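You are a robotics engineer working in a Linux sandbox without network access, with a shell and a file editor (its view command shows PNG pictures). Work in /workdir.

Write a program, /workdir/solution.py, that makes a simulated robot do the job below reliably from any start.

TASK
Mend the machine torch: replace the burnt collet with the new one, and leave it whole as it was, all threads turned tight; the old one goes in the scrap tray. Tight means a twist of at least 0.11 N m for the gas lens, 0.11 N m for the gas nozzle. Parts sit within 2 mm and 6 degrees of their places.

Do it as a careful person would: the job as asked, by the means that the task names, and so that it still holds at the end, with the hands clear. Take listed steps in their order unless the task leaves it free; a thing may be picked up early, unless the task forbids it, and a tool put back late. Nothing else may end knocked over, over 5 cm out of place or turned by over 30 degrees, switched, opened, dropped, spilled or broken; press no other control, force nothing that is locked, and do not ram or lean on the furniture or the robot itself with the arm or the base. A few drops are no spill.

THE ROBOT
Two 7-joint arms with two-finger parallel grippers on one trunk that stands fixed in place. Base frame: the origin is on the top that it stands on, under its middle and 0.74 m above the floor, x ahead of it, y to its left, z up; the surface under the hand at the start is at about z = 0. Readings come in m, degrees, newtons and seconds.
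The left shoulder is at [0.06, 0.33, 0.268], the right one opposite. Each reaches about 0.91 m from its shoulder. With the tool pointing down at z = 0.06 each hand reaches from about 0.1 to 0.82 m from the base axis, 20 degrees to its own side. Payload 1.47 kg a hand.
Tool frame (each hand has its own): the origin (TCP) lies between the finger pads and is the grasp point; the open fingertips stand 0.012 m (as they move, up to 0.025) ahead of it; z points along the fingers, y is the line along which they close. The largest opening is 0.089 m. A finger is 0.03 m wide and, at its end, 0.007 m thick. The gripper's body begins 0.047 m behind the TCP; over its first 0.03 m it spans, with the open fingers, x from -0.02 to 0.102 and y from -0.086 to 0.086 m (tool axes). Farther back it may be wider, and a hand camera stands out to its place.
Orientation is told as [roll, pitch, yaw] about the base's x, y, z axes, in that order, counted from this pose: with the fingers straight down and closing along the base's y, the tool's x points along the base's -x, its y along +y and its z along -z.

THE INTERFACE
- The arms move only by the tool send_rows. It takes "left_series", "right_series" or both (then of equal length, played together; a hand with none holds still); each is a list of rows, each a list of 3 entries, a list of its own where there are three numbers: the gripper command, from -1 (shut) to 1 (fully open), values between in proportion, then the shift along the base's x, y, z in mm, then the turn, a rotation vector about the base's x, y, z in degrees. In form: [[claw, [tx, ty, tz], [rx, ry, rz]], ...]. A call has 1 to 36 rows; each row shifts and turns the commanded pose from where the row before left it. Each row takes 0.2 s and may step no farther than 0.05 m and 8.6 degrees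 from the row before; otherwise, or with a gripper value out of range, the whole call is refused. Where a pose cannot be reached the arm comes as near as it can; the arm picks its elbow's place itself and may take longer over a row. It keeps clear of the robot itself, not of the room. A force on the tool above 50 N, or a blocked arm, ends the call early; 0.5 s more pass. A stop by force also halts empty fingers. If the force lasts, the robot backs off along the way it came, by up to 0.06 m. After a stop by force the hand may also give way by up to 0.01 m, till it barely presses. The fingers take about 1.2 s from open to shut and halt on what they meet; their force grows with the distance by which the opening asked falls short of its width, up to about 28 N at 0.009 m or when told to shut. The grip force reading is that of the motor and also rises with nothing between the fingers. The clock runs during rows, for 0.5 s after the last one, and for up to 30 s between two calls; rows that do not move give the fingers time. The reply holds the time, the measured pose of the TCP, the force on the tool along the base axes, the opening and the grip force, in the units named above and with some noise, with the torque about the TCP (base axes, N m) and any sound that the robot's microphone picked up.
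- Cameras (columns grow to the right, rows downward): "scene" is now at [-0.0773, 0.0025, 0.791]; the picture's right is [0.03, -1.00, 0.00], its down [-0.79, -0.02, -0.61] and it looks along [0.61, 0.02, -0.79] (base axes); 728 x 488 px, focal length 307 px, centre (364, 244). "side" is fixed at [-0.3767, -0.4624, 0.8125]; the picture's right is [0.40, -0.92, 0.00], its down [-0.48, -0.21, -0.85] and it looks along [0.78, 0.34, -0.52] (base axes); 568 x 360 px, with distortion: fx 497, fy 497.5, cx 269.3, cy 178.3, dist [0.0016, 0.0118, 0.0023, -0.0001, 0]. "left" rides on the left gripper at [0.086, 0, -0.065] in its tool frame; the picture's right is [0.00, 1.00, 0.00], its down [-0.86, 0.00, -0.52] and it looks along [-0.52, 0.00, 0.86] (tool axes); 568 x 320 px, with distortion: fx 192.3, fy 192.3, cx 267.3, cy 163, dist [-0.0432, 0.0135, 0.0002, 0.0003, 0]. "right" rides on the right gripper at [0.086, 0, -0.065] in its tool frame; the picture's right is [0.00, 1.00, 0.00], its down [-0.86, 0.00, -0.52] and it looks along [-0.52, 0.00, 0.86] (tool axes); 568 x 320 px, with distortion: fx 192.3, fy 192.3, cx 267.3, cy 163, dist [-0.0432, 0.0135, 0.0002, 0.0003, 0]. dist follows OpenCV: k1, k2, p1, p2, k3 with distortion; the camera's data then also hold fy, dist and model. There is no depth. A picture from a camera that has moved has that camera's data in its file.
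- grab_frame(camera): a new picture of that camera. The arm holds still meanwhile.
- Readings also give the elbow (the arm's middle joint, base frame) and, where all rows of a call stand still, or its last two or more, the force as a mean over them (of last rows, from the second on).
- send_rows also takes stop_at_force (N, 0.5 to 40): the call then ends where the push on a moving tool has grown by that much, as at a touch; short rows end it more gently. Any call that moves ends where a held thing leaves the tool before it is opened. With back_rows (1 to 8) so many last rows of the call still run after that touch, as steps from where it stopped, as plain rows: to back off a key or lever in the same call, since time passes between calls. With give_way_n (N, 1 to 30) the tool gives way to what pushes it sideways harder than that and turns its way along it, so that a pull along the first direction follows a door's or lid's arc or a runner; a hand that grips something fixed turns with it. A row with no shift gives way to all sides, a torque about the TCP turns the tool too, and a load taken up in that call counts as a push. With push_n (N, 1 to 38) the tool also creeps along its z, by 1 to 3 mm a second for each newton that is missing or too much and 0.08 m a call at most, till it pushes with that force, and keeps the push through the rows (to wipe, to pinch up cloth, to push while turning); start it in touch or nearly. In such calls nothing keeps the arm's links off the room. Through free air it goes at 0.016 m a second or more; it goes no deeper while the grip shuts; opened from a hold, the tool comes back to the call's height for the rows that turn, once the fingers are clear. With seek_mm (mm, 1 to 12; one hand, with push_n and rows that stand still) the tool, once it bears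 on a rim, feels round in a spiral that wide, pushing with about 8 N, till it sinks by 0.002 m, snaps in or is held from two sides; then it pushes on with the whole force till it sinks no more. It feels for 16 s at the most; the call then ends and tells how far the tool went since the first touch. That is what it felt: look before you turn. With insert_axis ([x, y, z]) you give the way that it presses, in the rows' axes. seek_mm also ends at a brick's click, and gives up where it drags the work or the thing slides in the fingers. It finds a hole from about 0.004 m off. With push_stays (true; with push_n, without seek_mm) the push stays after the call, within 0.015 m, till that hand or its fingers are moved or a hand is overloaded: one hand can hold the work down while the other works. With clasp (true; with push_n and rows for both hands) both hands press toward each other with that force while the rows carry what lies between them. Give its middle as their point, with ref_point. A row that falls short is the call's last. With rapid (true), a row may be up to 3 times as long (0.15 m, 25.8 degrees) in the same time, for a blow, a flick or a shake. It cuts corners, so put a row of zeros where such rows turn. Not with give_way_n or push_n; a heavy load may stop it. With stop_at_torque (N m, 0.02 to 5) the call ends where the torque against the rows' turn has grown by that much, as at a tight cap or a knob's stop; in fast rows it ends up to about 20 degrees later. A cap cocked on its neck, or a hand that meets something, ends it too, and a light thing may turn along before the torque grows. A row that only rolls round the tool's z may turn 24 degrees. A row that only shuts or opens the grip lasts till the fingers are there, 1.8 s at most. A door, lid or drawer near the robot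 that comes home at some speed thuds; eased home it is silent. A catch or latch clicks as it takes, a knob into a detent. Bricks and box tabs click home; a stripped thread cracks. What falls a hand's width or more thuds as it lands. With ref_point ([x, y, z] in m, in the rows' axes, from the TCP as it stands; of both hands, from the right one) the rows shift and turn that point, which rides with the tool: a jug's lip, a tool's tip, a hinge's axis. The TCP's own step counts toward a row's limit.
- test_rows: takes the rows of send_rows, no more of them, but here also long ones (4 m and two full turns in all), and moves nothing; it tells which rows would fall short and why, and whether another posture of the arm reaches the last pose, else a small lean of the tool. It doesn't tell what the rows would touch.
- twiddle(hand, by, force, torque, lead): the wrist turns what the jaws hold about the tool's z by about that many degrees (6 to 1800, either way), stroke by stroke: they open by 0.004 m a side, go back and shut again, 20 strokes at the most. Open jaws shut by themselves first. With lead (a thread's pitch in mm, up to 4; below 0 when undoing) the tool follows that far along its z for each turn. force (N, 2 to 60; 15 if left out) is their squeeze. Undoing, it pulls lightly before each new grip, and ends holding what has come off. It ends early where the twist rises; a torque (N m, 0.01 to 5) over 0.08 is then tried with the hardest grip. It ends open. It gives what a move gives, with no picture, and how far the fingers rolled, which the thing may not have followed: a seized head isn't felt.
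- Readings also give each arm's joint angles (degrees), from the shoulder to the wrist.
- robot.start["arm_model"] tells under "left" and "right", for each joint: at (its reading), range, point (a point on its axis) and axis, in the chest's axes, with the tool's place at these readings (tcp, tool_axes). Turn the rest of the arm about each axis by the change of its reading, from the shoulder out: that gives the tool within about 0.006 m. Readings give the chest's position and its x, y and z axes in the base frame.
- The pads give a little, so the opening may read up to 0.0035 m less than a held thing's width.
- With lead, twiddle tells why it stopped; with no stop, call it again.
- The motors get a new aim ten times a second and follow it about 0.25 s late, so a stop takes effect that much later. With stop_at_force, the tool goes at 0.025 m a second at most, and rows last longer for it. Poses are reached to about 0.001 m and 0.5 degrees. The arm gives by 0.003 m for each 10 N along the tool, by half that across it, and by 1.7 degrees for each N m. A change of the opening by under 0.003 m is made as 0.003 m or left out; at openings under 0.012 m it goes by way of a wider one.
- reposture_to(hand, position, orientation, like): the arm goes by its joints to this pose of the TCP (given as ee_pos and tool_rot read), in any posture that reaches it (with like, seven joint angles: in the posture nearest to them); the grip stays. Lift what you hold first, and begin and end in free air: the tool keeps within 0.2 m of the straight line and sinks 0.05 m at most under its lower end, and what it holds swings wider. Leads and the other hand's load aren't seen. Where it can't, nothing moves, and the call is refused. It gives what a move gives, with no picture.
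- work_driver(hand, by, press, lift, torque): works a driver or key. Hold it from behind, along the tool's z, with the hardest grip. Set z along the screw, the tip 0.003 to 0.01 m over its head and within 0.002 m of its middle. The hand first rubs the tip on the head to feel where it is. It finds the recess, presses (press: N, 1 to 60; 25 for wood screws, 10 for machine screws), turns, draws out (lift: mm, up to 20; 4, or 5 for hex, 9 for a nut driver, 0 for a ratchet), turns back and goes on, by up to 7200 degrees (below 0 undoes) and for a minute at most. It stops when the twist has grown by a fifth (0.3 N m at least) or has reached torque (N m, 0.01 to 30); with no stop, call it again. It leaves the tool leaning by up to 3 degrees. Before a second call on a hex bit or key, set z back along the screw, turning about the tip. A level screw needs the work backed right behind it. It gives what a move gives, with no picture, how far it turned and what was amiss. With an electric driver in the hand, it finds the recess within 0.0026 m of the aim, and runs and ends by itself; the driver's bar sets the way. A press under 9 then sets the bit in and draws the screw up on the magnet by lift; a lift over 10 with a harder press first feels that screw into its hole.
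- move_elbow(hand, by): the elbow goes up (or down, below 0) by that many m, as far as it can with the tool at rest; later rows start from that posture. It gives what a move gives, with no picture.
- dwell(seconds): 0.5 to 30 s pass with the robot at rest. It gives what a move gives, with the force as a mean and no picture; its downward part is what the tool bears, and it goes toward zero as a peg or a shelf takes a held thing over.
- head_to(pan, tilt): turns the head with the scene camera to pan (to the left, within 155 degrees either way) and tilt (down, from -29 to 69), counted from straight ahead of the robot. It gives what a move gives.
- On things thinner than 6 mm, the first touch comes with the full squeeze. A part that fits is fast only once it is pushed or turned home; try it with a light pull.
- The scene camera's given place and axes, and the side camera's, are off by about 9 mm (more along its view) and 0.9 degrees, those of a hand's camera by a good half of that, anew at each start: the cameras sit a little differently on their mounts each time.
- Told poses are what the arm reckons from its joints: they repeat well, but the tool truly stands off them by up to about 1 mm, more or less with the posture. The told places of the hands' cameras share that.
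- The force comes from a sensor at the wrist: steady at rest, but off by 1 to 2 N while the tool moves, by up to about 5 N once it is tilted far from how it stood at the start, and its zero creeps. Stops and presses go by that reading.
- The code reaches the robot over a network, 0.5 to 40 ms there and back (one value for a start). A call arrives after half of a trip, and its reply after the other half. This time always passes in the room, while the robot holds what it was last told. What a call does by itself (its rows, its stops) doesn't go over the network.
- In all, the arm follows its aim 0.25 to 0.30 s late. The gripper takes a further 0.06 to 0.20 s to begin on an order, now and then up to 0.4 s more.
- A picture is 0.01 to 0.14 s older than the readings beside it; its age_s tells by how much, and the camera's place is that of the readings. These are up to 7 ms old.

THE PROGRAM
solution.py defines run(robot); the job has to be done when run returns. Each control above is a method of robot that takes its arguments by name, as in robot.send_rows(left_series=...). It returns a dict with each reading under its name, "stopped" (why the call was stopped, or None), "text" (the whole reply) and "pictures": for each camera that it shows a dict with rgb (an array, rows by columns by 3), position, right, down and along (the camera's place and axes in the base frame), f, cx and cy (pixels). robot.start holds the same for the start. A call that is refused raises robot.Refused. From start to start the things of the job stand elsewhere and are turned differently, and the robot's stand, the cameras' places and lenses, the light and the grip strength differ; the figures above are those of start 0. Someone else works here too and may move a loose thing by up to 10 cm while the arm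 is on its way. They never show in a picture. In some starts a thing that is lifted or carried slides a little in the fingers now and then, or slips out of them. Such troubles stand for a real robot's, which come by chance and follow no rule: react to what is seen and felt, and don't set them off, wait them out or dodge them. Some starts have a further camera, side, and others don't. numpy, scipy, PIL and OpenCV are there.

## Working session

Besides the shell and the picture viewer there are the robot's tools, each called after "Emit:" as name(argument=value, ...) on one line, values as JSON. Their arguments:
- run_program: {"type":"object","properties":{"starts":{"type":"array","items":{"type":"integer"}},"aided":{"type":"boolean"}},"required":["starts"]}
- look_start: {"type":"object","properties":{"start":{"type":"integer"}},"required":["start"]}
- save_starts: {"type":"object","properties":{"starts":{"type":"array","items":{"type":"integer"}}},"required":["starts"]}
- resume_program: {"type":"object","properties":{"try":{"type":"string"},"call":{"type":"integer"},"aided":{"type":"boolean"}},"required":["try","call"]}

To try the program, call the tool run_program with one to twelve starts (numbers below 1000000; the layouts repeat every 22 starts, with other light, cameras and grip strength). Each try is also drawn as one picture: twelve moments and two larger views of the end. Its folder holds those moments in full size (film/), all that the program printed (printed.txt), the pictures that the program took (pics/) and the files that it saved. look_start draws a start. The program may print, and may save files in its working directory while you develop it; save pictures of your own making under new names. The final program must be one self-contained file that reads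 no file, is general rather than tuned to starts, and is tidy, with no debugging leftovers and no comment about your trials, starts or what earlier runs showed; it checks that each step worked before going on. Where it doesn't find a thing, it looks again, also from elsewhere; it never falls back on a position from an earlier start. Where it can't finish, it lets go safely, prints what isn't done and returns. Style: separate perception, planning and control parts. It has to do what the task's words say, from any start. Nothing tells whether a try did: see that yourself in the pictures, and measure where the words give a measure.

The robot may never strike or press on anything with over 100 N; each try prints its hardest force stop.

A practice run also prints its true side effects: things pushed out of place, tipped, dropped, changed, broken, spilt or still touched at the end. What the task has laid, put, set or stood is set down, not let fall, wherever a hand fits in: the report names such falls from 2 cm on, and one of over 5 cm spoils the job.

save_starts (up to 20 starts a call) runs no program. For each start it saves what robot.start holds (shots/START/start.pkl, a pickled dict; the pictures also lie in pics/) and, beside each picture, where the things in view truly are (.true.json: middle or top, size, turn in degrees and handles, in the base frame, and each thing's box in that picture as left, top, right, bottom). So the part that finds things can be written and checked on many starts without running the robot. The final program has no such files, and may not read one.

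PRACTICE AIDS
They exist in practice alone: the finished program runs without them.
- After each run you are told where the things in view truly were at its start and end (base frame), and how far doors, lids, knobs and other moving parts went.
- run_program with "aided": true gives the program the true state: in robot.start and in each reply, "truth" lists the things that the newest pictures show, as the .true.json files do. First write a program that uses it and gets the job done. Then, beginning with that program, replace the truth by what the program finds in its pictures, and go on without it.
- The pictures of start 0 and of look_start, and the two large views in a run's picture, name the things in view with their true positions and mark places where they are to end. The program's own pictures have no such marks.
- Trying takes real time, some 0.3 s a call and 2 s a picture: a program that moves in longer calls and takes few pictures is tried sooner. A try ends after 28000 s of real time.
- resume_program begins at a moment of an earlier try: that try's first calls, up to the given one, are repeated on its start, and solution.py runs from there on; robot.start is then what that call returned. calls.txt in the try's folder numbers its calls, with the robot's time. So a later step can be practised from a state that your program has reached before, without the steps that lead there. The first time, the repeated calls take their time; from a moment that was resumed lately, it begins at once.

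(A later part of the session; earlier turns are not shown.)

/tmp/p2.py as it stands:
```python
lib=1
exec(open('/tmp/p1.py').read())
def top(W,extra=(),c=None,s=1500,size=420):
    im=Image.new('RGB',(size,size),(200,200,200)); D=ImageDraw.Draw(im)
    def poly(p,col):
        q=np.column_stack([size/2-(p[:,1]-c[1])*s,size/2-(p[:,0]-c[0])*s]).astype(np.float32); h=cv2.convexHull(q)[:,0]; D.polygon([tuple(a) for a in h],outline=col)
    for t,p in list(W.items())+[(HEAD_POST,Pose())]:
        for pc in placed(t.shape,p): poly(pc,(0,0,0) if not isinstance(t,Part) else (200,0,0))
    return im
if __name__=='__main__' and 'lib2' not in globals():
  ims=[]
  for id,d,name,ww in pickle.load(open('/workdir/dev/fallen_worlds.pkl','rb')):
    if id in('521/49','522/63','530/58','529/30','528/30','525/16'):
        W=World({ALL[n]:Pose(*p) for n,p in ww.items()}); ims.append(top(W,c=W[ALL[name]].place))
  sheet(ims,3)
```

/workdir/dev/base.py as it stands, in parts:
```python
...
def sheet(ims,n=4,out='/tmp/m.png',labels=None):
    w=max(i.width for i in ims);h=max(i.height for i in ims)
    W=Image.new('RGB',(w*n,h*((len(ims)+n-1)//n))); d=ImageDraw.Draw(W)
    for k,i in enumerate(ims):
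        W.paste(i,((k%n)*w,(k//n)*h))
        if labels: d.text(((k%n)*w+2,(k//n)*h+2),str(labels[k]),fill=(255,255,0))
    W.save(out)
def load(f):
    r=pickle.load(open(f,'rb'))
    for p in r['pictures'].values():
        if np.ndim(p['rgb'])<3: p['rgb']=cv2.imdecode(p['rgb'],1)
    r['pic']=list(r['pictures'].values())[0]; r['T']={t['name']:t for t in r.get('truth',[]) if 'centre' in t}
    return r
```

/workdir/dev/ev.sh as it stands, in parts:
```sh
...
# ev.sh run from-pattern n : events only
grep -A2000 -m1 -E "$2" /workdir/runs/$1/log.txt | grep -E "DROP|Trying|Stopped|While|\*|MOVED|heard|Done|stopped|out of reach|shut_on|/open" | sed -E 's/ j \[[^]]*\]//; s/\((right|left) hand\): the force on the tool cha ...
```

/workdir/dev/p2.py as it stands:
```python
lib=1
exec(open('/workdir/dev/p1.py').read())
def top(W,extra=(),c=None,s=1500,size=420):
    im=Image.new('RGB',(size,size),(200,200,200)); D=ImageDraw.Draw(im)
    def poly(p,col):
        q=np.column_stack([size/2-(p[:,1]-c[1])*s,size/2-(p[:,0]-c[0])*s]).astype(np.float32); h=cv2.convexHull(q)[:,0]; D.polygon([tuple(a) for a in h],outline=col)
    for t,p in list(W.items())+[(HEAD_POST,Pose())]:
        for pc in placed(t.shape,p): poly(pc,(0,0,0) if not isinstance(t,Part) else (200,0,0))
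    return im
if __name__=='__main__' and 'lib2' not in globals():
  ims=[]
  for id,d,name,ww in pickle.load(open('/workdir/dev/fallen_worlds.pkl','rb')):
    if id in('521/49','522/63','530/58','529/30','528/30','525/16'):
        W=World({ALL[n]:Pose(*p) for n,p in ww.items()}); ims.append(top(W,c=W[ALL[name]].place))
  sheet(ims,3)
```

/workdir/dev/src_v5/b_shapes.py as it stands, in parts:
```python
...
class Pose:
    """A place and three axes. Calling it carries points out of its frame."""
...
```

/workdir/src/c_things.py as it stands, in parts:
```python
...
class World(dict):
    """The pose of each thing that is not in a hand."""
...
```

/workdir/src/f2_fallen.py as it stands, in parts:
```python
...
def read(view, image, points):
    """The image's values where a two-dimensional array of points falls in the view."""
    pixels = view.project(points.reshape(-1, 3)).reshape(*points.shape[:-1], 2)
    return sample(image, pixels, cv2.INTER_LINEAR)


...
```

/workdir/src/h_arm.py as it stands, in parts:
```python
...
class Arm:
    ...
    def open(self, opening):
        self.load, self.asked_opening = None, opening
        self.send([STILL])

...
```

```bash
cd /workdir && for r in 027_start502 027_start504 027_start505 027_start510 028_start600; do echo == $r; grep -E "find_part True electrode|shut_on|Trying|pick/feel| feel/follow/send2" runs/$r/log.txt | grep -v rewind | awk '/find_part True electrode/{c=6} c>0{print; c--}' | sed -E 's/ j \[[^]]*\]//; s/\((right|left) hand\): the force on the tool changed by as much as was asked.*/TOUCH/; s#/follow/send2?##; s#/send2##; s/ Tz [-0-9.]*//; s/ cpu.*//; s/ t [0-9.]+//' | cut -c1-170; done
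```

```text
== 027_start502
   * find_part True electrode at [ 0.6382 -0.1273  0.0204] yaw -154.4 lean 49.8
Trying again, since the electrode is not where it was.
   * find_part True electrode at [ 0.64   -0.1493  0.0242] yaw -14.7 lean 8.2
      r feel 9 p [0.6344, -0.1559, 0.0884] e [0.1 0.6 0.3] r [-6.4, -4.7, 106.3] F [0.8, 0.5, 0.0] w 0.0239 
      r pick/shut_on 1 p [0.6345, -0.1559, 0.0888] e [0.2 0.6 0.7] r [-6.5, -4.7, 106.3] F [0.8, 0.3, 1.0] w 0.0 
Trying again, since the fingers have missed the electrode.
   * find_part True electrode at [ 0.5006 -0.0014  0.002 ] yaw 41.7 lean 90.0 ERR [1.4 1.  0. ] tyaw -47.0 ttilt 90
      r feel 4 p [0.5152, 0.0124, 0.0253] e [-0.2  0.4 -0. ] r [0.0, -0.2, -137.3] F [0.7, 0.5, 0.6] w 0.0239 stopped in row 4 TOUCH
      r pick/shut_on 1 p [0.5153, 0.0123, 0.0261] e [-0.1  0.3  0.8] r [0.0, -0.2, -137.4] F [1.0, 0.0, 1.6] w 0.0032 
      r feel 4 p [0.5148, 0.0124, 0.0401] e [-0.6  0.4 -0.2] r [0.0, -0.2, -137.3] F [1.0, 0.5, -0.2] w 0.0 
Trying again, since the electrode has left the fingers.
   * find_part True electrode at [ 0.5013 -0.0021  0.002 ] yaw 44.2 lean 90.0 ERR [3.  1.5 0. ] tyaw -48.0 ttilt 90
      l feel 4 p [0.5161, 0.0114, 0.0251] e [ 0.1 -0.  -0. ] r [0.0, -0.2, 42.5] F [0.6, -0.7, 0.2] w 0.0101 stopped in row 4 TOUCH
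      l pick/shut_on 1 p [0.5161, 0.0114, 0.025] e [ 0.1 -0.  -0.1] r [0.0, -0.2, 42.5] F [0.8, -0.8, -0.2] w 0.004 
      l feel 4 p [0.5166, 0.0111, 0.0396] e [ 0.6 -0.3 -0.5] r [0.0, -0.2, 42.5] F [1.1, -0.5, -0.2] w 0.0036 
      l feel 16 p [0.197, -0.0941, 0.033] e [ 0.2 -0.  -0.1] r [0.0, -0.3, 72.6] F [0.9, -0.7, -0.3] w 0.0036 
      l feel 11 p [0.1971, -0.094, 0.0249] e [ 0.3  0.1 -0. ] r [0.0, -0.3, 72.6] F [0.8, -0.8, 0.1] w 0.0036 stopped in row 6 TOUCH
   * find_part True electrode at [ 0.1906 -0.1141  0.002 ] yaw 71.6 lean 90.0 ERR [1.1 2.7 0. ] tyaw -17.0 ttilt 90
      r feel 4 p [0.2064, -0.0638, 0.0295] e [-0.6  0.6 -0. ] r [-0.6, -34.9, -107.0] F [1.8, 0.2, 1.1] w 0.0239 stopped in row 4 TOUCH
      r pick/shut_on 1 p [0.2064, -0.0638, 0.0294] e [-0.6  0.6 -0.1] r [-0.6, -34.9, -107.0] F [1.9, 0.1, 0.3] w 0.004 
      r feel 4 p [0.2063, -0.064, 0.044] e [-0.7  0.4 -0.5] r [-0.6, -34.9, -107.0] F [1.9, -0.2, 0.2] w 0.004 
      r feel 20 p [0.4402, -0.0004, 0.0777] e [-0.9 -0.1 -0. ] r [1.6, 55.1, 136.4] F [2.5, -0.3, 0.7] w 0.004 
      r feel 9 p [0.4407, 0.0002, 0.061] e [-0.4  0.5 -0. ] r [1.6, 55.1, 136.4] F [2.9, -0.1, 1.3] w 0.004 stopped in row 7 TOUCH
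== 027_start504
   * find_part True electrode at [ 0.5609 -0.0655  0.002 ] yaw -27.2 lean 90.0 ERR [-0.1  0.7  0. ] tyaw 59.0 ttilt 90
      r feel 4 p [0.6217, -0.1013, 0.0255] e [ 0.3 -0.6 -0. ] r [-0.1, -0.1, 150.0] F [0.2, 0.2, 1.1] w 0.0239 stopped in row 4 TOUCH
      r pick/shut_on 1 p [0.6226, -0.1013, 0.0283] e [0. 0. 0.] r [-0.1, -0.1, 150.0] F [0.7, 0.5, 1.5] w 0.0 stopped in row 1 (right hand): the held thing left the tool;
Trying again, since the fingers have missed the electrode.
   * find_part True electrode at [ 0.565  -0.0617  0.002 ] yaw -28.9 lean 90.0
      r feel 4 p [0.5606, -0.059, 0.0253] e [ 0.   0.3 -0. ] r [-0.2, 0.0, 151.0] F [0.3, 0.3, 1.0] w 0.0239 stopped in row 4 TOUCH
      r pick/shut_on 1 p [0.5612, -0.0588, 0.0281] e [0. 0. 0.] r [-0.3, 0.2, 151.0] F [0.4, 0.6, 1.8] w 0.0 stopped in row 1 (right hand): the held thing left the tool; 
Trying again, since the fingers have missed the electrode.
   * find_part True electrode at [ 0.5667 -0.0596  0.002 ] yaw -32.2 lean 90.0
      l feel 4 p [0.5618, -0.0571, 0.0245] e [-0.6  0.  -0. ] r [0.0, -0.2, 150.6] F [-0.4, 0.4, 0.5] w 0.0237 stopped in row 4 TOUCH
      l pick/shut_on 1 p [0.5629, -0.0574, 0.0272] e [ 0.5 -0.3  2.7] r [0.0, 0.0, 150.6] F [0.2, 0.4, 4.2] w 0.0 
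Trying again, since the fingers have missed the electrode.
   * find_part True electrode at [ 0.5688 -0.0581  0.002 ] yaw -25.6 lean 90.0 ERR [3.5 1.3 0. ] tyaw 61.0 ttilt 90
      r feel 4 p [0.5646, -0.0553, 0.0252] e [ 0.2  0.5 -0. ] r [0.2, 0.1, 152.4] F [-0.1, 0.3, 1.3] w 0.0239 stopped in row 4 TOUCH
      r pick/shut_on 1 p [0.5642, -0.0576, 0.0259] e [-0.2 -1.8  0.7] r [0.4, 0.1, 152.0] F [-2.4, -2.3, 2.9] w 0.0036 
      r feel 4 p [0.5645, -0.056, 0.0327] e [0. 0. 0.] r [0.1, 0.1, 152.4] F [0.2, 0.5, 0.3] w 0.0 stopped in row 2 (right hand): the held thing left the tool; the comman
Trying again, since the electrode has left the fingers.
   * find_part True electrode at [ 0.5672 -0.0596  0.002 ] yaw -34.3 lean 90.0 ERR [ 1.1 -0.6  0. ] tyaw 59.0 ttilt 90
      l feel 4 p [0.5637, -0.057, 0.0249] e [0.8 0.1 1.4] r [-0.1, -0.1, 149.8] F [-0.7, 0.9, 2.5] w 0.0239 
      l pick/shut_on 1 p [0.5637, -0.0571, 0.0244] e [0.8 0.  0.9] r [-0.1, 0.0, 149.5] F [-0.8, 0.0, 2.0] w 0.0041 
      l feel 4 p [0.5638, -0.0568, 0.0393] e [0.9 0.3 0.8] r [-0.1, -0.1, 149.5] F [0.0, 0.7, 0.0] w 0.0041 
      l feel 16 p [0.222, -0.1917, 0.0331] e [1.  0.3 0.2] r [-0.1, -0.1, 149.6] F [-0.6, 0.4, -0.4] w 0.0041 
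      l feel 11 p [0.2221, -0.1919, 0.024] e [ 1.1  0.1 -0. ] r [-0.1, -0.1, 149.6] F [-0.3, 0.4, 0.4] w 0.0041 stopped in row 7 TOUCH
   * find_part True electrode at [ 0.2255 -0.1937  0.002 ] yaw -26.8 lean 90.0 ERR [0.9 1.2 0. ] tyaw 60.0 ttilt 90
      r feel 4 p [0.2718, -0.219, 0.0292] e [ 0.3 -0.1 -0. ] r [0.1, -34.9, 151.2] F [0.3, 0.3, 0.7] w 0.0239 stopped in row 4 TOUCH
      r pick/shut_on 1 p [0.2717, -0.219, 0.0291] e [ 0.2 -0.1 -0.1] r [0.1, -34.9, 151.2] F [0.3, 0.7, -0.4] w 0.0041 
      r feel 4 p [0.2716, -0.219, 0.0437] e [ 0.1 -0.1 -0.5] r [0.1, -34.9, 151.2] F [0.4, 0.6, -0.7] w 0.0041 
      r feel 20 p [0.4898, 0.0003, 0.0777] e [-0.2  0.1 -0. ] r [0.2, 54.6, 134.4] F [0.6, -0.3, 2.0] w 0.0041 
      r feel 9 p [0.49, 0.0004, 0.0595] e [ 0.   0.2 -0. ] r [0.2, 54.7, 134.4] F [1.0, -0.4, 2.7] w 0.0041 stopped in row 7 TOUCH
== 027_start505
   * find_part True electrode at [ 0.4857 -0.0163  0.0027] yaw 59.1 lean 82.7 ERR [ 0.8 -0.9 -2. ] tyaw -108.0 ttilt 78
      r feel 5 p [0.5085, -0.0223, 0.0296] e [-0.1  0.2 -0.1] r [0.0, 19.9, 165.0] F [0.6, -0.6, 0.5] w 0.024 
      r pick/shut_on 1 p [0.5086, -0.0223, 0.0297] e [-0.   0.2 -0. ] r [0.0, 19.9, 165.0] F [0.7, -0.5, 0.8] w 0.0041 
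      r feel 4 p [0.5084, -0.0227, 0.0453] e [-0.2 -0.2  0.6] r [0.0, 19.9, 165.0] F [0.4, -0.3, 0.0] w 0.0041 
      r feel 16 p [0.241, -0.2059, 0.0332] e [-0.1 -0.  -0.4] r [0.0, 12.6, -44.7] F [0.4, -0.3, 0.2] w 0.0041 
      r feel 10 p [0.2411, -0.206, 0.0271] e [-0.  -0.1 -0. ] r [0.1, 12.6, -44.7] F [0.2, -0.2, 0.3] w 0.0041 stopped in row 5 TOUCH
   * find_part True electrode at [ 0.2591 -0.2235  0.002 ] yaw 134.7 lean 90.0 ERR [-1.3  1.4  0. ] tyaw 45.0 ttilt 90
      r feel 4 p [0.2196, -0.183, 0.0285] e [ 0.5 -0.2 -0. ] r [0.2, 44.8, 135.0] F [-0.3, 0.0, 1.5] w 0.024 stopped in row 4 TOUCH
      r pick/shut_on 1 p [0.2196, -0.1831, 0.0285] e [ 0.5 -0.3 -0. ] r [0.2, 44.8, 135.0] F [-0.2, -0.3, 0.8] w 0.0041 
      r feel 4 p [0.2197, -0.1833, 0.0434] e [ 0.6 -0.5 -0.1] r [0.2, 44.8, 135.0] F [0.4, -0.3, 0.3] w 0.0041 
      r feel 20 p [0.4691, -0.0489, 0.0891] e [ 0.4  0.2 -0. ] r [-0.8, -43.5, 106.2] F [0.8, -0.4, -0.3] w 0.0041 stopped in row 15 TOUCH
      r feel 20 p [0.4687, -0.0492, 0.0902] e [ 0.6 -0.8 -0. ] r [-1.0, -41.0, 106.3] F [0.7, -0.3, -0.3] w 0.0041 stopped in row 16 TOUCH
   * find_part True electrode at [ 0.5139 -0.1713  0.002 ] yaw 121.9 lean 90.0 ERR [-0.4  1.9  0. ] tyaw 30.0 ttilt 90
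      r feel 4 p [0.4864, -0.1214, 0.0284] e [ 0.3 -0.  -0. ] r [-0.1, 46.3, 119.4] F [0.2, -0.4, 0.9] w 0.024 stopped in row 4 TOUCH
      r pick/shut_on 1 p [0.4864, -0.1214, 0.0283] e [ 0.3 -0.  -0.1] r [-0.1, 46.3, 119.4] F [0.2, -0.4, 0.5] w 0.0041 
      r feel 4 p [0.4864, -0.1215, 0.0432] e [ 0.3 -0.1 -0.2] r [-0.1, 46.3, 119.3] F [0.1, -0.6, 0.4] w 0.0041 
      r feel 21 p [0.4691, -0.0484, 0.0886] e [ 0.4 -0.  -0. ] r [-0.1, -43.6, 105.7] F [0.8, -0.5, -0.2] w 0.0041 stopped in row 15 TOUCH
      r feel 21 p [0.468, -0.0464, 0.0912] e [ 0.4 -0.5 -0. ] r [-1.3, -37.1, 106.5] F [0.7, -0.6, -0.3] w 0.0041 stopped in row 18 TOUCH
   * find_part True electrode at [ 0.5143 -0.1723  0.002 ] yaw 120.3 lean 90.0 ERR [0.3 1.2 0. ] tyaw 30.0 ttilt 90
      r feel 4 p [0.4876, -0.1225, 0.0285] e [ 0.6 -0.4 -0. ] r [0.4, 46.3, 119.3] F [-0.7, -0.8, 1.9] w 0.024 stopped in row 4 TOUCH
      r pick/shut_on 1 p [0.4875, -0.1225, 0.0284] e [ 0.5 -0.4 -0.1] r [0.4, 46.3, 119.3] F [-0.2, -0.7, 1.0] w 0.0041 
      r feel 4 p [0.4877, -0.1227, 0.0433] e [ 0.7 -0.6 -0.2] r [0.4, 46.3, 119.2] F [-0.1, -1.1, 0.5] w 0.0041 
      r feel 20 p [0.4692, -0.0497, 0.0875] e [ 0.5 -0.6 -0. ] r [-0.8, -43.5, 106.3] F [0.7, -0.9, 0.0] w 0.0041 stopped in row 15 TOUCH
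      r feel 20 p [0.4691, -0.0488, 0.0895] e [ 0.9 -0.8 -0. ] r [-1.2, -39.2, 106.5] F [0.6, -0.8, 0.1] w 0.0041 stopped in row 17 TOUCH
   * find_part True electrode at [ 0.5145 -0.1718  0.002 ] yaw 115.3 lean 90.0 ERR [0.4 1.6 0. ] tyaw 30.0 ttilt 90
      r feel 4 p [0.488, -0.1227, 0.0283] e [ 1. -1. -0.] r [0.1, 46.2, 119.3] F [-0.2, -1.0, 1.9] w 0.024 stopped in row 4 TOUCH
      r pick/shut_on 1 p [0.488, -0.1227, 0.0282] e [ 1.  -1.  -0.1] r [0.1, 46.2, 119.3] F [0.0, -1.1, 1.3] w 0.0041 
      r feel 5 p [0.4878, -0.1223, 0.0434] e [ 0.8 -0.6  0.1] r [0.1, 46.2, 119.3] F [-0.1, -0.7, 0.9] w 0.0041 
      r feel 21 p [0.4684, -0.0479, 0.081] e [-0.2  0.4  0.6] r [0.1, -44.9, 105.5] F [0.3, -0.5, -0.2] w 0.0041 
      r feel 9 p [0.4682, -0.048, 0.0626] e [-0.4  0.3 -0. ] r [0.0, -45.1, 105.6] F [0.6, -0.8, 0.5] w 0.0041 stopped in row 7 TOUCH
== 027_start510
   * find_part True electrode at [ 0.4832 -0.0638  0.032 ] yaw 175.2 lean 90.0 ERR [-3.2  1.   0. ] tyaw 86.0 ttilt 90
      r feel 4 p [0.4342, -0.0588, 0.0547] e [-0.2  0.8 -0. ] r [-0.1, 0.1, 175.4] F [-0.1, 0.4, 0.1] w 0.024 stopped in row 4 TOUCH
      r pick/shut_on 1 p [0.4342, -0.0588, 0.0548] e [-0.2  0.8  0.1] r [-0.1, 0.1, 175.4] F [0.0, 0.0, 0.5] w 0.0035 
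      r feel 5 p [0.4338, -0.0592, 0.0694] e [-0.6  0.4 -0.3] r [-0.1, 0.1, 175.4] F [-0.1, 0.3, -0.1] w 0.0035 
      r feel 16 p [0.2345, -0.1175, 0.0869] e [0. 0. 0.] r [-0.2, 0.1, 145.4] F [0.1, 0.2, 0.6] w 0.0 stopped in row 5 (right hand): the held thing left the tool; the com
Trying again, since the electrode has left the fingers.
   * find_part True electrode at [ 0.3355 -0.1719  0.002 ] yaw 167.9 lean 90.0 ERR [-3.4  1.2  0. ] tyaw -99.0 ttilt 90
      r feel 4 p [0.2876, -0.1629, 0.0246] e [ 0.3  0.1 -0. ] r [0.1, 0.0, 169.6] F [-1.3, 0.1, 2.9] w 0.024 stopped in row 4 TOUCH
      r pick/shut_on 1 p [0.2873, -0.163, 0.0245] e [ 0.   0.  -0.1] r [0.1, -0.1, 169.6] F [-0.1, 0.5, -0.1] w 0.004 
      r feel 4 p [0.2873, -0.1624, 0.0396] e [ 0.   0.6 -0. ] r [0.1, -0.1, 169.6] F [-0.3, 0.1, -0.6] w 0.004 
      r feel 16 p [0.2602, -0.1378, 0.0326] e [-0.3  0.1 -0. ] r [0.2, -0.1, -40.6] F [-0.5, 0.2, -0.5] w 0.004 
      r feel 11 p [0.26, -0.1373, 0.0244] e [-0.5  0.6 -0. ] r [0.2, -0.1, -40.6] F [-0.7, 0.3, 0.5] w 0.004 stopped in row 7 TOUCH
   * find_part True electrode at [ 0.2222 -0.1051  0.002 ] yaw -45.9 lean 90.0 ERR [ 0.7 -1.9  0. ] tyaw 49.0 ttilt 90
      r feel 4 p [0.2659, -0.1421, 0.0279] e [ 0.2  0.2 -0. ] r [0.4, 44.8, -40.3] F [-0.1, 0.7, 0.4] w 0.024 stopped in row 4 TOUCH
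      r pick/shut_on 1 p [0.2659, -0.1421, 0.0279] e [ 0.2  0.2 -0. ] r [0.4, 44.8, -40.3] F [-0.4, 0.7, -0.4] w 0.004 
      r feel 4 p [0.2657, -0.1419, 0.0433] e [0.  0.4 0.4] r [0.4, 44.8, -40.2] F [-0.5, 0.9, -0.3] w 0.004 
      r feel 20 p [0.4975, -0.0462, 0.0821] e [ 0.3  0.  -0. ] r [-0.3, -45.1, -60.9] F [-0.3, -0.5, -0.2] w 0.004 
      r feel 9 p [0.4979, -0.0457, 0.064] e [ 0.7  0.5 -0. ] r [-0.3, -45.1, -60.9] F [-0.6, -0.5, 0.6] w 0.004 stopped in row 7 TOUCH
== 028_start600
   * find_part True electrode at [ 0.5368 -0.0016  0.002 ] yaw -47.3 lean 90.0 ERR [1.2 0.4 0. ] tyaw 43.0 ttilt 90
      r pick/feel/follow 4 p [0.5618, -0.0275, 0.0263] e [-0.1 -0.1 -0. ] r [0.1, -0.1, 134.4] F [-0.4, -0.2, 1.0] w 0.0099 stopped in row 4 TOUCH
      r transfer/pick/shut_on 1 p [0.5619, -0.0275, 0.0262] e [ 0.  -0.1 -0.1] r [0.1, -0.1, 134.4] F [0.4, 0.1, 0.2] w 0.004 
      r pick/feel/follow 4 p [0.5617, -0.0274, 0.0411] e [-0.2  0.  -0.2] r [0.1, -0.2, 134.4] F [0.2, 0.1, -0.2] w 0.004 
   * find_part True electrode at [ 0.2467 -0.1759  0.002 ] yaw -45.2 lean 90.0 ERR [2.1 0.1 0. ] tyaw 45.0 ttilt 90
      r pick/feel/follow 4 p [0.2897, -0.2201, 0.0271] e [ 0.  0. -0.] r [1.0, 54.8, -44.6] F [0.5, -1.7, 0.5] w 0.0239 stopped in row 4 TOUCH
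      r transfer/pick/shut_on 1 p [0.2894, -0.22, 0.027] e [-0.3  0.1 -0.1] r [1.1, 54.8, -44.6] F [0.1, -1.3, -0.3] w 0.004 
      r pick/feel/follow 4 p [0.2893, -0.22, 0.0421] e [-0.4  0.1 -0. ] r [1.1, 54.8, -44.6] F [0.3, -1.5, -0.7] w 0.004 
Trying again, since the electrode has left the fingers.
   * find_part True electrode at [ 0.275  -0.2012  0.002 ] yaw -49.8 lean 90.0 ERR [1.8 0.3 0. ] tyaw 40.0 ttilt 90
      r pick/feel/follow 4 p [0.3152, -0.2482, 0.0271] e [ 0.2 -0.2 -0. ] r [0.2, 55.2, -49.1] F [0.2, -1.7, 0.2] w 0.0239 stopped in row 4 TOUCH
      r transfer/pick/shut_on 1 p [0.3152, -0.2482, 0.027] e [ 0.2 -0.2 -0.1] r [0.2, 55.2, -49.1] F [0.1, -1.4, -0.5] w 0.004 
      r pick/feel/follow 4 p [0.3154, -0.2485, 0.0422] e [ 0.4 -0.5  0.1] r [0.2, 55.2, -49.1] F [0.0, -1.5, -0.8] w 0.004 
      r pick/feel/follow 9 p [0.5089, -0.0198, 0.0704] e [-0.4 -0.6 -0.1] r [-0.3, 0.1, -0.4] F [0.0, 0.1, 0.2] w 0.0239 
      r transfer/pick/shut_on 1 p [0.509, -0.019, 0.0704] e [-0.3  0.2 -0.1] r [-0.3, 0.1, -0.4] F [0.0, -0.1, 0.0] w 0.004 
```

```bash
cd /workdir && cat > /tmp/a.py <<'EOF'
lib2=1
exec(open('/workdir/dev/p2.py').read())
C=pickle.load(open('/workdir/dev/random_falls.pkl','rb'))
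ims=[];lab=[]
for l in open('/tmp/p4.txt'):
    if 'NONE' in l:
        id,d,name,ww=C[int(l.split()[0])]; W=World({ALL[n]:Pose(*p) for n,p in ww.items()}); part=ALL[name]
        ims.append(top(W,c=W[part](part.middle),s=1300,size=300)); lab.append(l[:26])
sheet(ims,5,labels=lab)
EOF
sed -i 's/fill=(255,255,0))/fill=(255,0,255))/' dev/base.py; python3 /tmp/a.py
```

```text
(no output)
```

View /tmp/m.png

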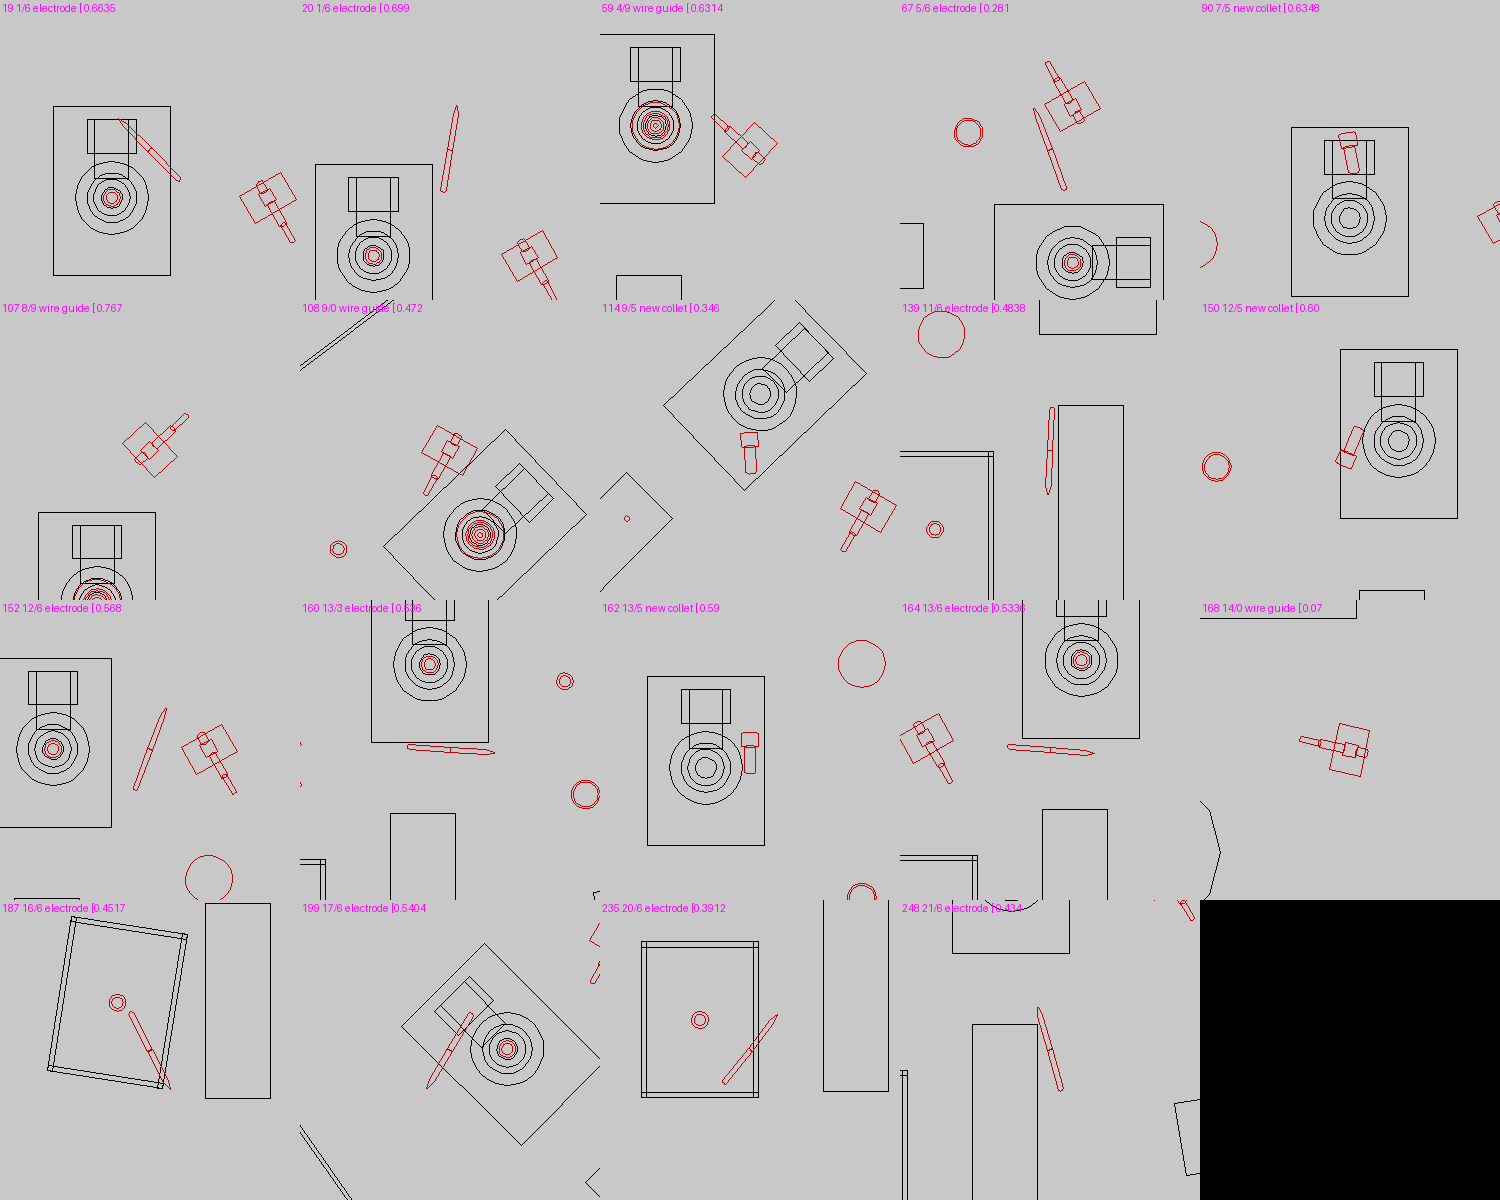

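```bash
cd /workdir; wc -l src/*; cat dev/build.sh; cat src/a_head* src/b_shapes* src/c_things*
```

```text
   33 src/a_head.py
   98 src/b_shapes.py
  226 src/c_things.py
  170 src/d_view.py
  169 src/e_fit.py
  145 src/f1_find.py
  100 src/f2_fallen.py
  150 src/f3_eyes.py
  332 src/g_plan.py
  144 src/h_arm.py
  398 src/i_job.py
 1965 total
#!/bin/bash
cd /workdir; cat src/*.py "$@" > solution.py; python3 -c "import ast;ast.parse(open('solution.py').read())"
"""Replace the burnt collet of a machine torch.

The torch is taken apart from the top (wire guide, gas nozzle, gas lens, electrode,
collet) and built up again in the order of its leaflet. The file has five parts:
the shapes of things, perception, planning, control, and the job itself.
Lengths are in metres and angles in degrees.
"""
from dataclasses import dataclass, field, replace
from functools import cached_property

import cv2
import numpy as np
from scipy.optimize import least_squares
from scipy.spatial import ConvexHull
from scipy.spatial.transform import Rotation


class Trouble(Exception):
    """A step has failed, and trying it again has not helped."""


class Setback(Exception):
    """A step has failed, but may work from its beginning again."""


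class Slip(Setback):
    """A part has left the fingers at this place."""

    def __init__(self, part, place):
        super().__init__(f"the {part.name} has left the fingers")
        self.place = place


# ----------------------------------------------------------------------------
# Shapes
# ----------------------------------------------------------------------------

UP = np.array([0.0, 0.0, 1.0])


def turn(axis, degrees):
    """The rotation matrix of a turn about the x, y or z axis."""
    c, s = np.cos(np.radians(degrees)), np.sin(np.radians(degrees))
    i, j = {"x": (1, 2), "y": (2, 0), "z": (0, 1)}[axis]
    matrix = np.eye(3)
    matrix[i, i], matrix[i, j], matrix[j, i], matrix[j, j] = c, -s, s, c
    return matrix


def wrap(degrees):
    return (degrees + 180.0) % 360.0 - 180.0


def heading(vector):
    return float(np.degrees(np.arctan2(vector[1], vector[0])))


def apart(a, b):
    """The level distance between two points."""
    return float(np.hypot(a[0] - b[0], a[1] - b[1]))


class Pose:
    """A place and three axes. Calling it carries points out of its frame."""

    def __init__(self, place=(0.0, 0.0, 0.0), axes=None):
        self.place = np.array(place, float)
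        self.axes = np.eye(3) if axes is None else np.array(axes, float)

    @classmethod
    def level(cls, x, y, z=0.0, yaw=0.0):
        return cls((x, y, z), turn("z", yaw))

    def __call__(self, points):
        return np.asarray(points, float) @ self.axes.T + self.place

    def __mul__(self, other):
        return Pose(self(other.place), self.axes @ other.axes)

    def inverse(self):
        return Pose(-self.place @ self.axes, self.axes.T)

    def shifted(self, shift):
        return Pose(self.place + shift, self.axes)

    def raised(self, height):
        return self.shifted(height * UP)

    @property
    def yaw(self):
        return heading(self.axes[:, 0])


def angle(a, b):
    return float(np.degrees(np.arctan2(np.linalg.norm(np.cross(a, b)), np.dot(a, b))))


def swung(a, b):
    """The rotation matrix of the least turn that takes direction a to b."""
    hinge = np.cross(a, b)
    return Rotation.from_rotvec(angle(a, b) * hinge / (np.linalg.norm(hinge) + 1e-18), degrees=True).as_matrix()


def upright(pose):
    return pose.axes[2, 2] > 0.9


def block(xs, ys, zs):
    """The corners of a box. Every shape is a list of such convex pieces."""
    return np.array([(x, y, z) for x in xs for y in ys for z in zs], float)


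def lathed(*profile, sides=32):
    """A convex piece of revolution about z, from its (radius, height) pairs."""
    angles = np.arange(sides) * 2 * np.pi / sides
    ring = np.column_stack([np.cos(angles), np.sin(angles)])
    return np.vstack([np.column_stack([r * ring, np.full(sides, z)]) for r, z in profile])


def rod(start, end, radius):
    """A round bar between two points of the x-z plane."""
    (x0, z0), (x1, z1) = start, end
    length = np.hypot(x1 - x0, z1 - z0)
    lean = np.degrees(np.arctan2(x1 - x0, z1 - z0))
    return Pose((x0, 0, z0), turn("y", lean))(lathed((radius, 0), (radius, length), sides=12))


def placed(shape, pose):
    return [pose(piece) for piece in shape]


def disc(radius, x, z):
    return lathed((radius, z), sides=16) + (x, 0, 0)


@dataclass(frozen=True, eq=False)
class Thing:
    """A thing in its own frame: the origin in the middle of its foot, z up."""
    name: str
    painted: dict           # its pieces by their colour, the main colour first
    plain: tuple = ()       # pieces whose colour tells nothing
    marks: dict = field(default_factory=dict)   # flat patches on its top, by their colour
    symmetry: float = 360   # the turn after which it looks the same; 0 if it is round

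    @property
    def colour(self):
        return next(iter(self.painted))

    @cached_property
    def shape(self):
        return [piece for pieces in self.painted.values() for piece in pieces] + list(self.plain)

    @cached_property
    def areas(self):
        """The mean silhouette of each piece of the main colour."""
        return np.array([ConvexHull(piece).area / 4 for piece in self.painted[self.colour]])

    @cached_property
    def middle(self):
        middles = [(piece.min(0) + piece.max(0)) / 2 for piece in self.painted[self.colour]]
        return np.average(middles, axis=0, weights=self.areas)

    @cached_property
    def height(self):
        return float(np.vstack(self.shape)[:, 2].max())

    @cached_property
    def faces(self):
        return [np.unique(ConvexHull(piece).equations.round(6), axis=0) for piece in self.shape]

    @cached_property
    def skin(self):
        """For each colour: points strewn evenly over its surface, and their outward normals."""
        hulls = {colour: [ConvexHull(piece) for piece in pieces] for colour, pieces in self.painted.items()}
        sizes = {colour: np.sqrt(sum(hull.area for hull in hulls[colour])) for colour in hulls}
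        skin = {}
        for colour, size in sizes.items():
            corners = np.vstack([hull.points[hull.simplices] for hull in hulls[colour]])
            sides = corners[:, 1:] - corners[:, :1]
            ends = np.cumsum(np.linalg.norm(np.cross(sides[:, 0], sides[:, 1]), axis=1))
            count = int(400 * size / sum(sizes.values()))   # so a small colour counts for more than its area
            faces = np.searchsorted(ends, (np.arange(count) + 0.5) * ends[-1] / count)
            shares = np.outer(np.arange(count), (0.7549, 0.5698)) % 1
            shares = np.where(shares.sum(1, keepdims=True) > 1, 1 - shares, shares)
            points = corners[faces, 0] + (shares[..., None] * sides[faces]).sum(1)
            normals = np.vstack([hull.equations[:, :3] for hull in hulls[colour]])[faces]
            for point, normal, gap in zip(points, normals, self.distance(points + 0.0002 * normals)):
                marks = [mark for mark, discs in self.marks.items() for flat in discs
                         if np.linalg.norm(point - flat.mean(0)) < np.ptp(flat[:, 0]) / 2]
                if gap > 0:
                    skin.setdefault(marks[0] if marks else colour, []).append((point, normal))
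        return {colour: np.swapaxes(pairs, 0, 1) for colour, pairs in skin.items()}

    def distance(self, points):
        """How far each point of its own frame lies outside it, never overstated."""
        return np.min([(points @ faces[:, :3].T + faces[:, 3]).max(1) for faces in self.faces], axis=0)


@dataclass(frozen=True, eq=False)
class Part(Thing):
    """A thing that belongs on the torch."""
    symmetry: float = 0
    seat: tuple = ()        # its origin in the torch's frame
    pinch: float = 0.0      # the fingertips' height over its foot in an upright grasp
    holds: tuple = ()       # how far from its foot it may be taken when it has fallen
    taper: float = 0.0      # how much narrower than its widest it may be there
    entry: float = 0.0      # how far over its seat it is free to move sideways
    thread: float = 0.0     # the length of its thread
    sides: tuple = (turn("y", 90),)     # how it is turned when it lies

    @property
    def attitudes(self):
        """Every way in which it may rest."""
        return np.eye(3), turn("y", 180), *self.sides

    def ends(self, direction):
        """Where fingers that shut along this direction of its own frame meet it."""
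        reach = np.vstack(self.painted[self.colour]) @ direction
        return np.array([reach.min(), reach.max()])

    def span(self, direction):
        return float(np.ptp(self.ends(direction)))

    def top(self, pose):
        return float(pose(np.vstack(self.shape))[:, 2].max())

    def bottom(self, pose):
        return float(pose(np.vstack(self.shape))[:, 2].min())

    def unspun(self, pose):
        """The same pose, with a round part spun about its axis till its y is level."""
        axis = pose.axes[:, 2]
        return pose if self.symmetry else Pose(pose.place, turn("z", heading(axis)) @ turn("y", angle(axis, UP)))

    def at_rest(self, spot, axes):
        """Its pose when it is turned like this and rests on a spot of level ground."""
        pose = Pose(axes=axes)
        return pose.shifted(np.subtract(spot, (*pose(self.middle)[:2], self.bottom(pose))))

    def levelled(self, pose, sides):
        """How it is turned once it has tipped from this pose onto the nearest of these sides."""
        axes = self.unspun(pose).axes
        return swung(max((axes @ side[2] for side in sides), key=lambda vector: vector[2]), UP) @ axes


THREAD_PITCH = 0.0015
COLLET = [lathed((0.0031, 0), (0.0043, 0.0012), (0.0043, 0.021)), lathed((0.0064, 0.021), (0.0064, 0.031))]
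GUIDE = Part("wire guide",
             {"navy": [block((-0.012, 0.012), (-0.018, 0.018), (0, 0.026)),
                       block((-0.0044, 0.0059), (-0.005, 0.005), (0.026, 0.056))],
              "brass": [rod((-0.005, 0.0527), (-0.0235, 0.061), 0.003)]},
             (rod((0.013, 0.0445), (0.006, 0.0477), 0.003), rod((-0.0235, 0.061), (-0.0385, 0.068), 0.002)),
             symmetry=360, seat=(0.047, 0, 0.085), pinch=0.010, holds=(0.014, 0.022, 0.006), entry=0.017,
             sides=(turn("y", 90), turn("y", -69), turn("x", 90), turn("x", -90)))
NOZZLE = Part("gas nozzle", {"pink": [lathed((0.018, 0), (0.018, 0.0374), (0.0105, 0.054))]},
              marks={"dark": [disc(0.007, 0, 0.054)]},
              seat=(0, 0, 0.091), pinch=0.011, holds=(0.022, 0.033, 0.008), entry=0.062, thread=0.0045)
LENS = Part("gas lens", {"brass": [lathed((0.011, 0), (0.011, 0.026))]}, (lathed((0.0095, 0.025), (0.0095, 0.026)),),
            {"grey": [disc(0.0095, 0, 0.026)]},
            seat=(0, 0, 0.099), pinch=0.006, holds=(0.013, 0.022, 0.004), entry=0.054, thread=0.0045)
ELECTRODE = Part("electrode", {"dim": [lathed((0.001, 0), (0.002, 0.0013), (0.002, 0.033), sides=12),
                                       lathed((0.002, 0.033), (0.002, 0.060), (0.0003, 0.067), sides=12)]},
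                 seat=(0, 0, 0.085), pinch=0.040, holds=(0.049, 0.057, 0.035, 0.020, 0.008), entry=0.032)
BAND = (0, 0, 0.003)    # the middle of the violet band at the electrode's foot
BARE_ELECTRODE = Thing("bare electrode", {"violet": [lathed((0.0017, 0.001), (0.002, 0.005), sides=12)],
                                          "wiry": [lathed((0.0015, 0.005), (0.0015, 0.062), sides=12)]})
OLD_COLLET = Part("burnt collet", {"dark": COLLET},
                  seat=(0, 0, 0.086), pinch=0.0225, holds=(0.026, 0.005), taper=0.0042, entry=0.020,
                  sides=(turn("y", 84),))
NEW_COLLET = replace(OLD_COLLET, name="new collet", painted={"copper": COLLET})

# The torch without its loose parts, on its plate; x points to the wire guide's bracket.
TORCH = Thing("torch",
              {"blue": [np.vstack([block((-0.060, 0.070), (-0.045, 0.045), (0, 0.0104)),
                                   block((-0.0584, 0.0684), (-0.0434, 0.0434), (0.012,))])],
               "brass": [lathed((0.014, 0.091), (0.014, 0.098)), lathed((0.008, 0.098), (0.008, 0.106))]},
              (lathed((0.028, 0.012), (0.028, 0.036)), lathed((0.019, 0.036), (0.019, 0.091)),
               block((0.015, 0.060), (-0.013, 0.013), (0.068, 0.078)),
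               block((0.034, 0.060), (-0.019, 0.019), (0.078, 0.085))))
HOLDER = Thing("spares holder", {"cream": [block((-0.075, 0.075), (-0.025, 0.025), (0, 0.030))]},
               marks={"dim": [disc(0.003, 0.05, 0.030), disc(0.005, 0, 0.030), disc(0.005, -0.05, 0.030)]},
               symmetry=180)
TRAY = Thing("scrap tray",
             {"red": [block((-0.060, 0.060), (-0.045, 0.045), (0, 0.004)),
                      *(block((0.056 * side, 0.060 * side), (-0.045, 0.045), (0, 0.025)) for side in (-1, 1)),
                      *(block((-0.060, 0.060), (0.041 * side, 0.045 * side), (0, 0.025)) for side in (-1, 1))]},
             symmetry=180)
SLOTTED_BLOCK = Thing("slotted block", {"red": [block((-0.028, 0.028), (-0.020, 0.020), (0, 0.027))]}, symmetry=180)
LEAFLET = Thing("leaflet",
                {"paper": [np.vstack([block((-0.21, 0.21), (-0.096, -0.093), (0,)),
                                      block((-0.21, 0.21), (0.042, 0.046), (0.265,))]),
                           block((-0.21, 0.21), (-0.093, 0.096), (0, 0.003))]})
BENCH = Thing("bench", {"grey": [block((-2, 2), (-2, 2), (-1, 0))]})
HEAD_POST = Thing("head post", {"dark": [lathed((0.065, 0), (0.065, 0.02), sides=12),
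                                         lathed((0.035, 0), (0.035, 0.8), sides=12)]})
ARM_FOOT = Thing("arm's foot", {"white": [lathed((0.07, 0), (0.07, 0.2), sides=12)]})
RESTING_ARM = Thing("resting arm", {"white": [lathed((0.07, 0), (0.12, 0.22), (0.12, 0.6), sides=12)]})
HOLE_DEPTH = 0.024
GROUNDS = {None: 0.0, TRAY: 0.004, TORCH: 0.012, HOLDER: 0.030}     # the height at which each bears a loose part


def torch_with(parts):
    """The torch with these parts (part: pose in its frame) on it, as one thing."""
    painted, plain = {colour: list(pieces) for colour, pieces in TORCH.painted.items()}, list(TORCH.plain)
    for part, pose in parts.items():
        plain += placed(part.plain, pose)
        for colour, pieces in part.painted.items():
            (painted.setdefault(colour, []) if colour in HUES else plain).extend(placed(pieces, pose))
    return Thing("torch", painted, tuple(plain))


class World(dict):
    """The pose of each thing that is not in a hand."""

    def without(self, *things):
        return {thing: pose for thing, pose in self.items() if thing not in things}

    def seat(self, part):
        return self[TORCH] * Pose(part.seat)

    def small_hole(self):
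        """The electrode's pose in the holder."""
        return self[HOLDER] * Pose((0.05, 0, HOLDER.height - HOLE_DEPTH))

    def sockets(self, part):
        """The poses in which the torch or the holder may hold this part."""
        return [self.seat(part), *([self.seat(part).raised(part.thread)] if part.thread else []),
                *([self.small_hole()] if part is ELECTRODE else [])]

    def bearer(self, place):
        """The thing that this place lies in or over; None for the bare bench."""
        for thing in (TORCH, HOLDER, TRAY):
            if thing in self and np.all(np.abs(self[thing].inverse()(place) - thing.shape[0].mean(0))[:2]
                                        < np.ptp(thing.shape[0], axis=0)[:2] / 2):
                return thing
        return None

    def socket(self, pose):
        """The thing that holds a part with this pose on a seat or in a hole; None if the part is loose."""
        bearer, height = self.bearer(pose.place), pose.place[2]
        held = (bearer is TORCH and height > 0.05) or (bearer is HOLDER and height < 0.02)
        return bearer if held and upright(pose) else None

    def riders(self, thing):
        return [part for part, pose in self.items() if isinstance(part, Part) and self.bearer(pose.place) is thing]

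    def fitted(self):
        """The parts that sit on the torch, with their poses in its frame."""
        return {part: self[TORCH].inverse() * self[part] for part in self.riders(TORCH) if self.socket(self[part])}

    def move(self, thing, pose):
        """Notes a thing's new pose; the parts that it bears go with it."""
        for part in self.riders(thing):
            self[part] = pose * self[thing].inverse() * self[part]
        self[thing] = pose
```

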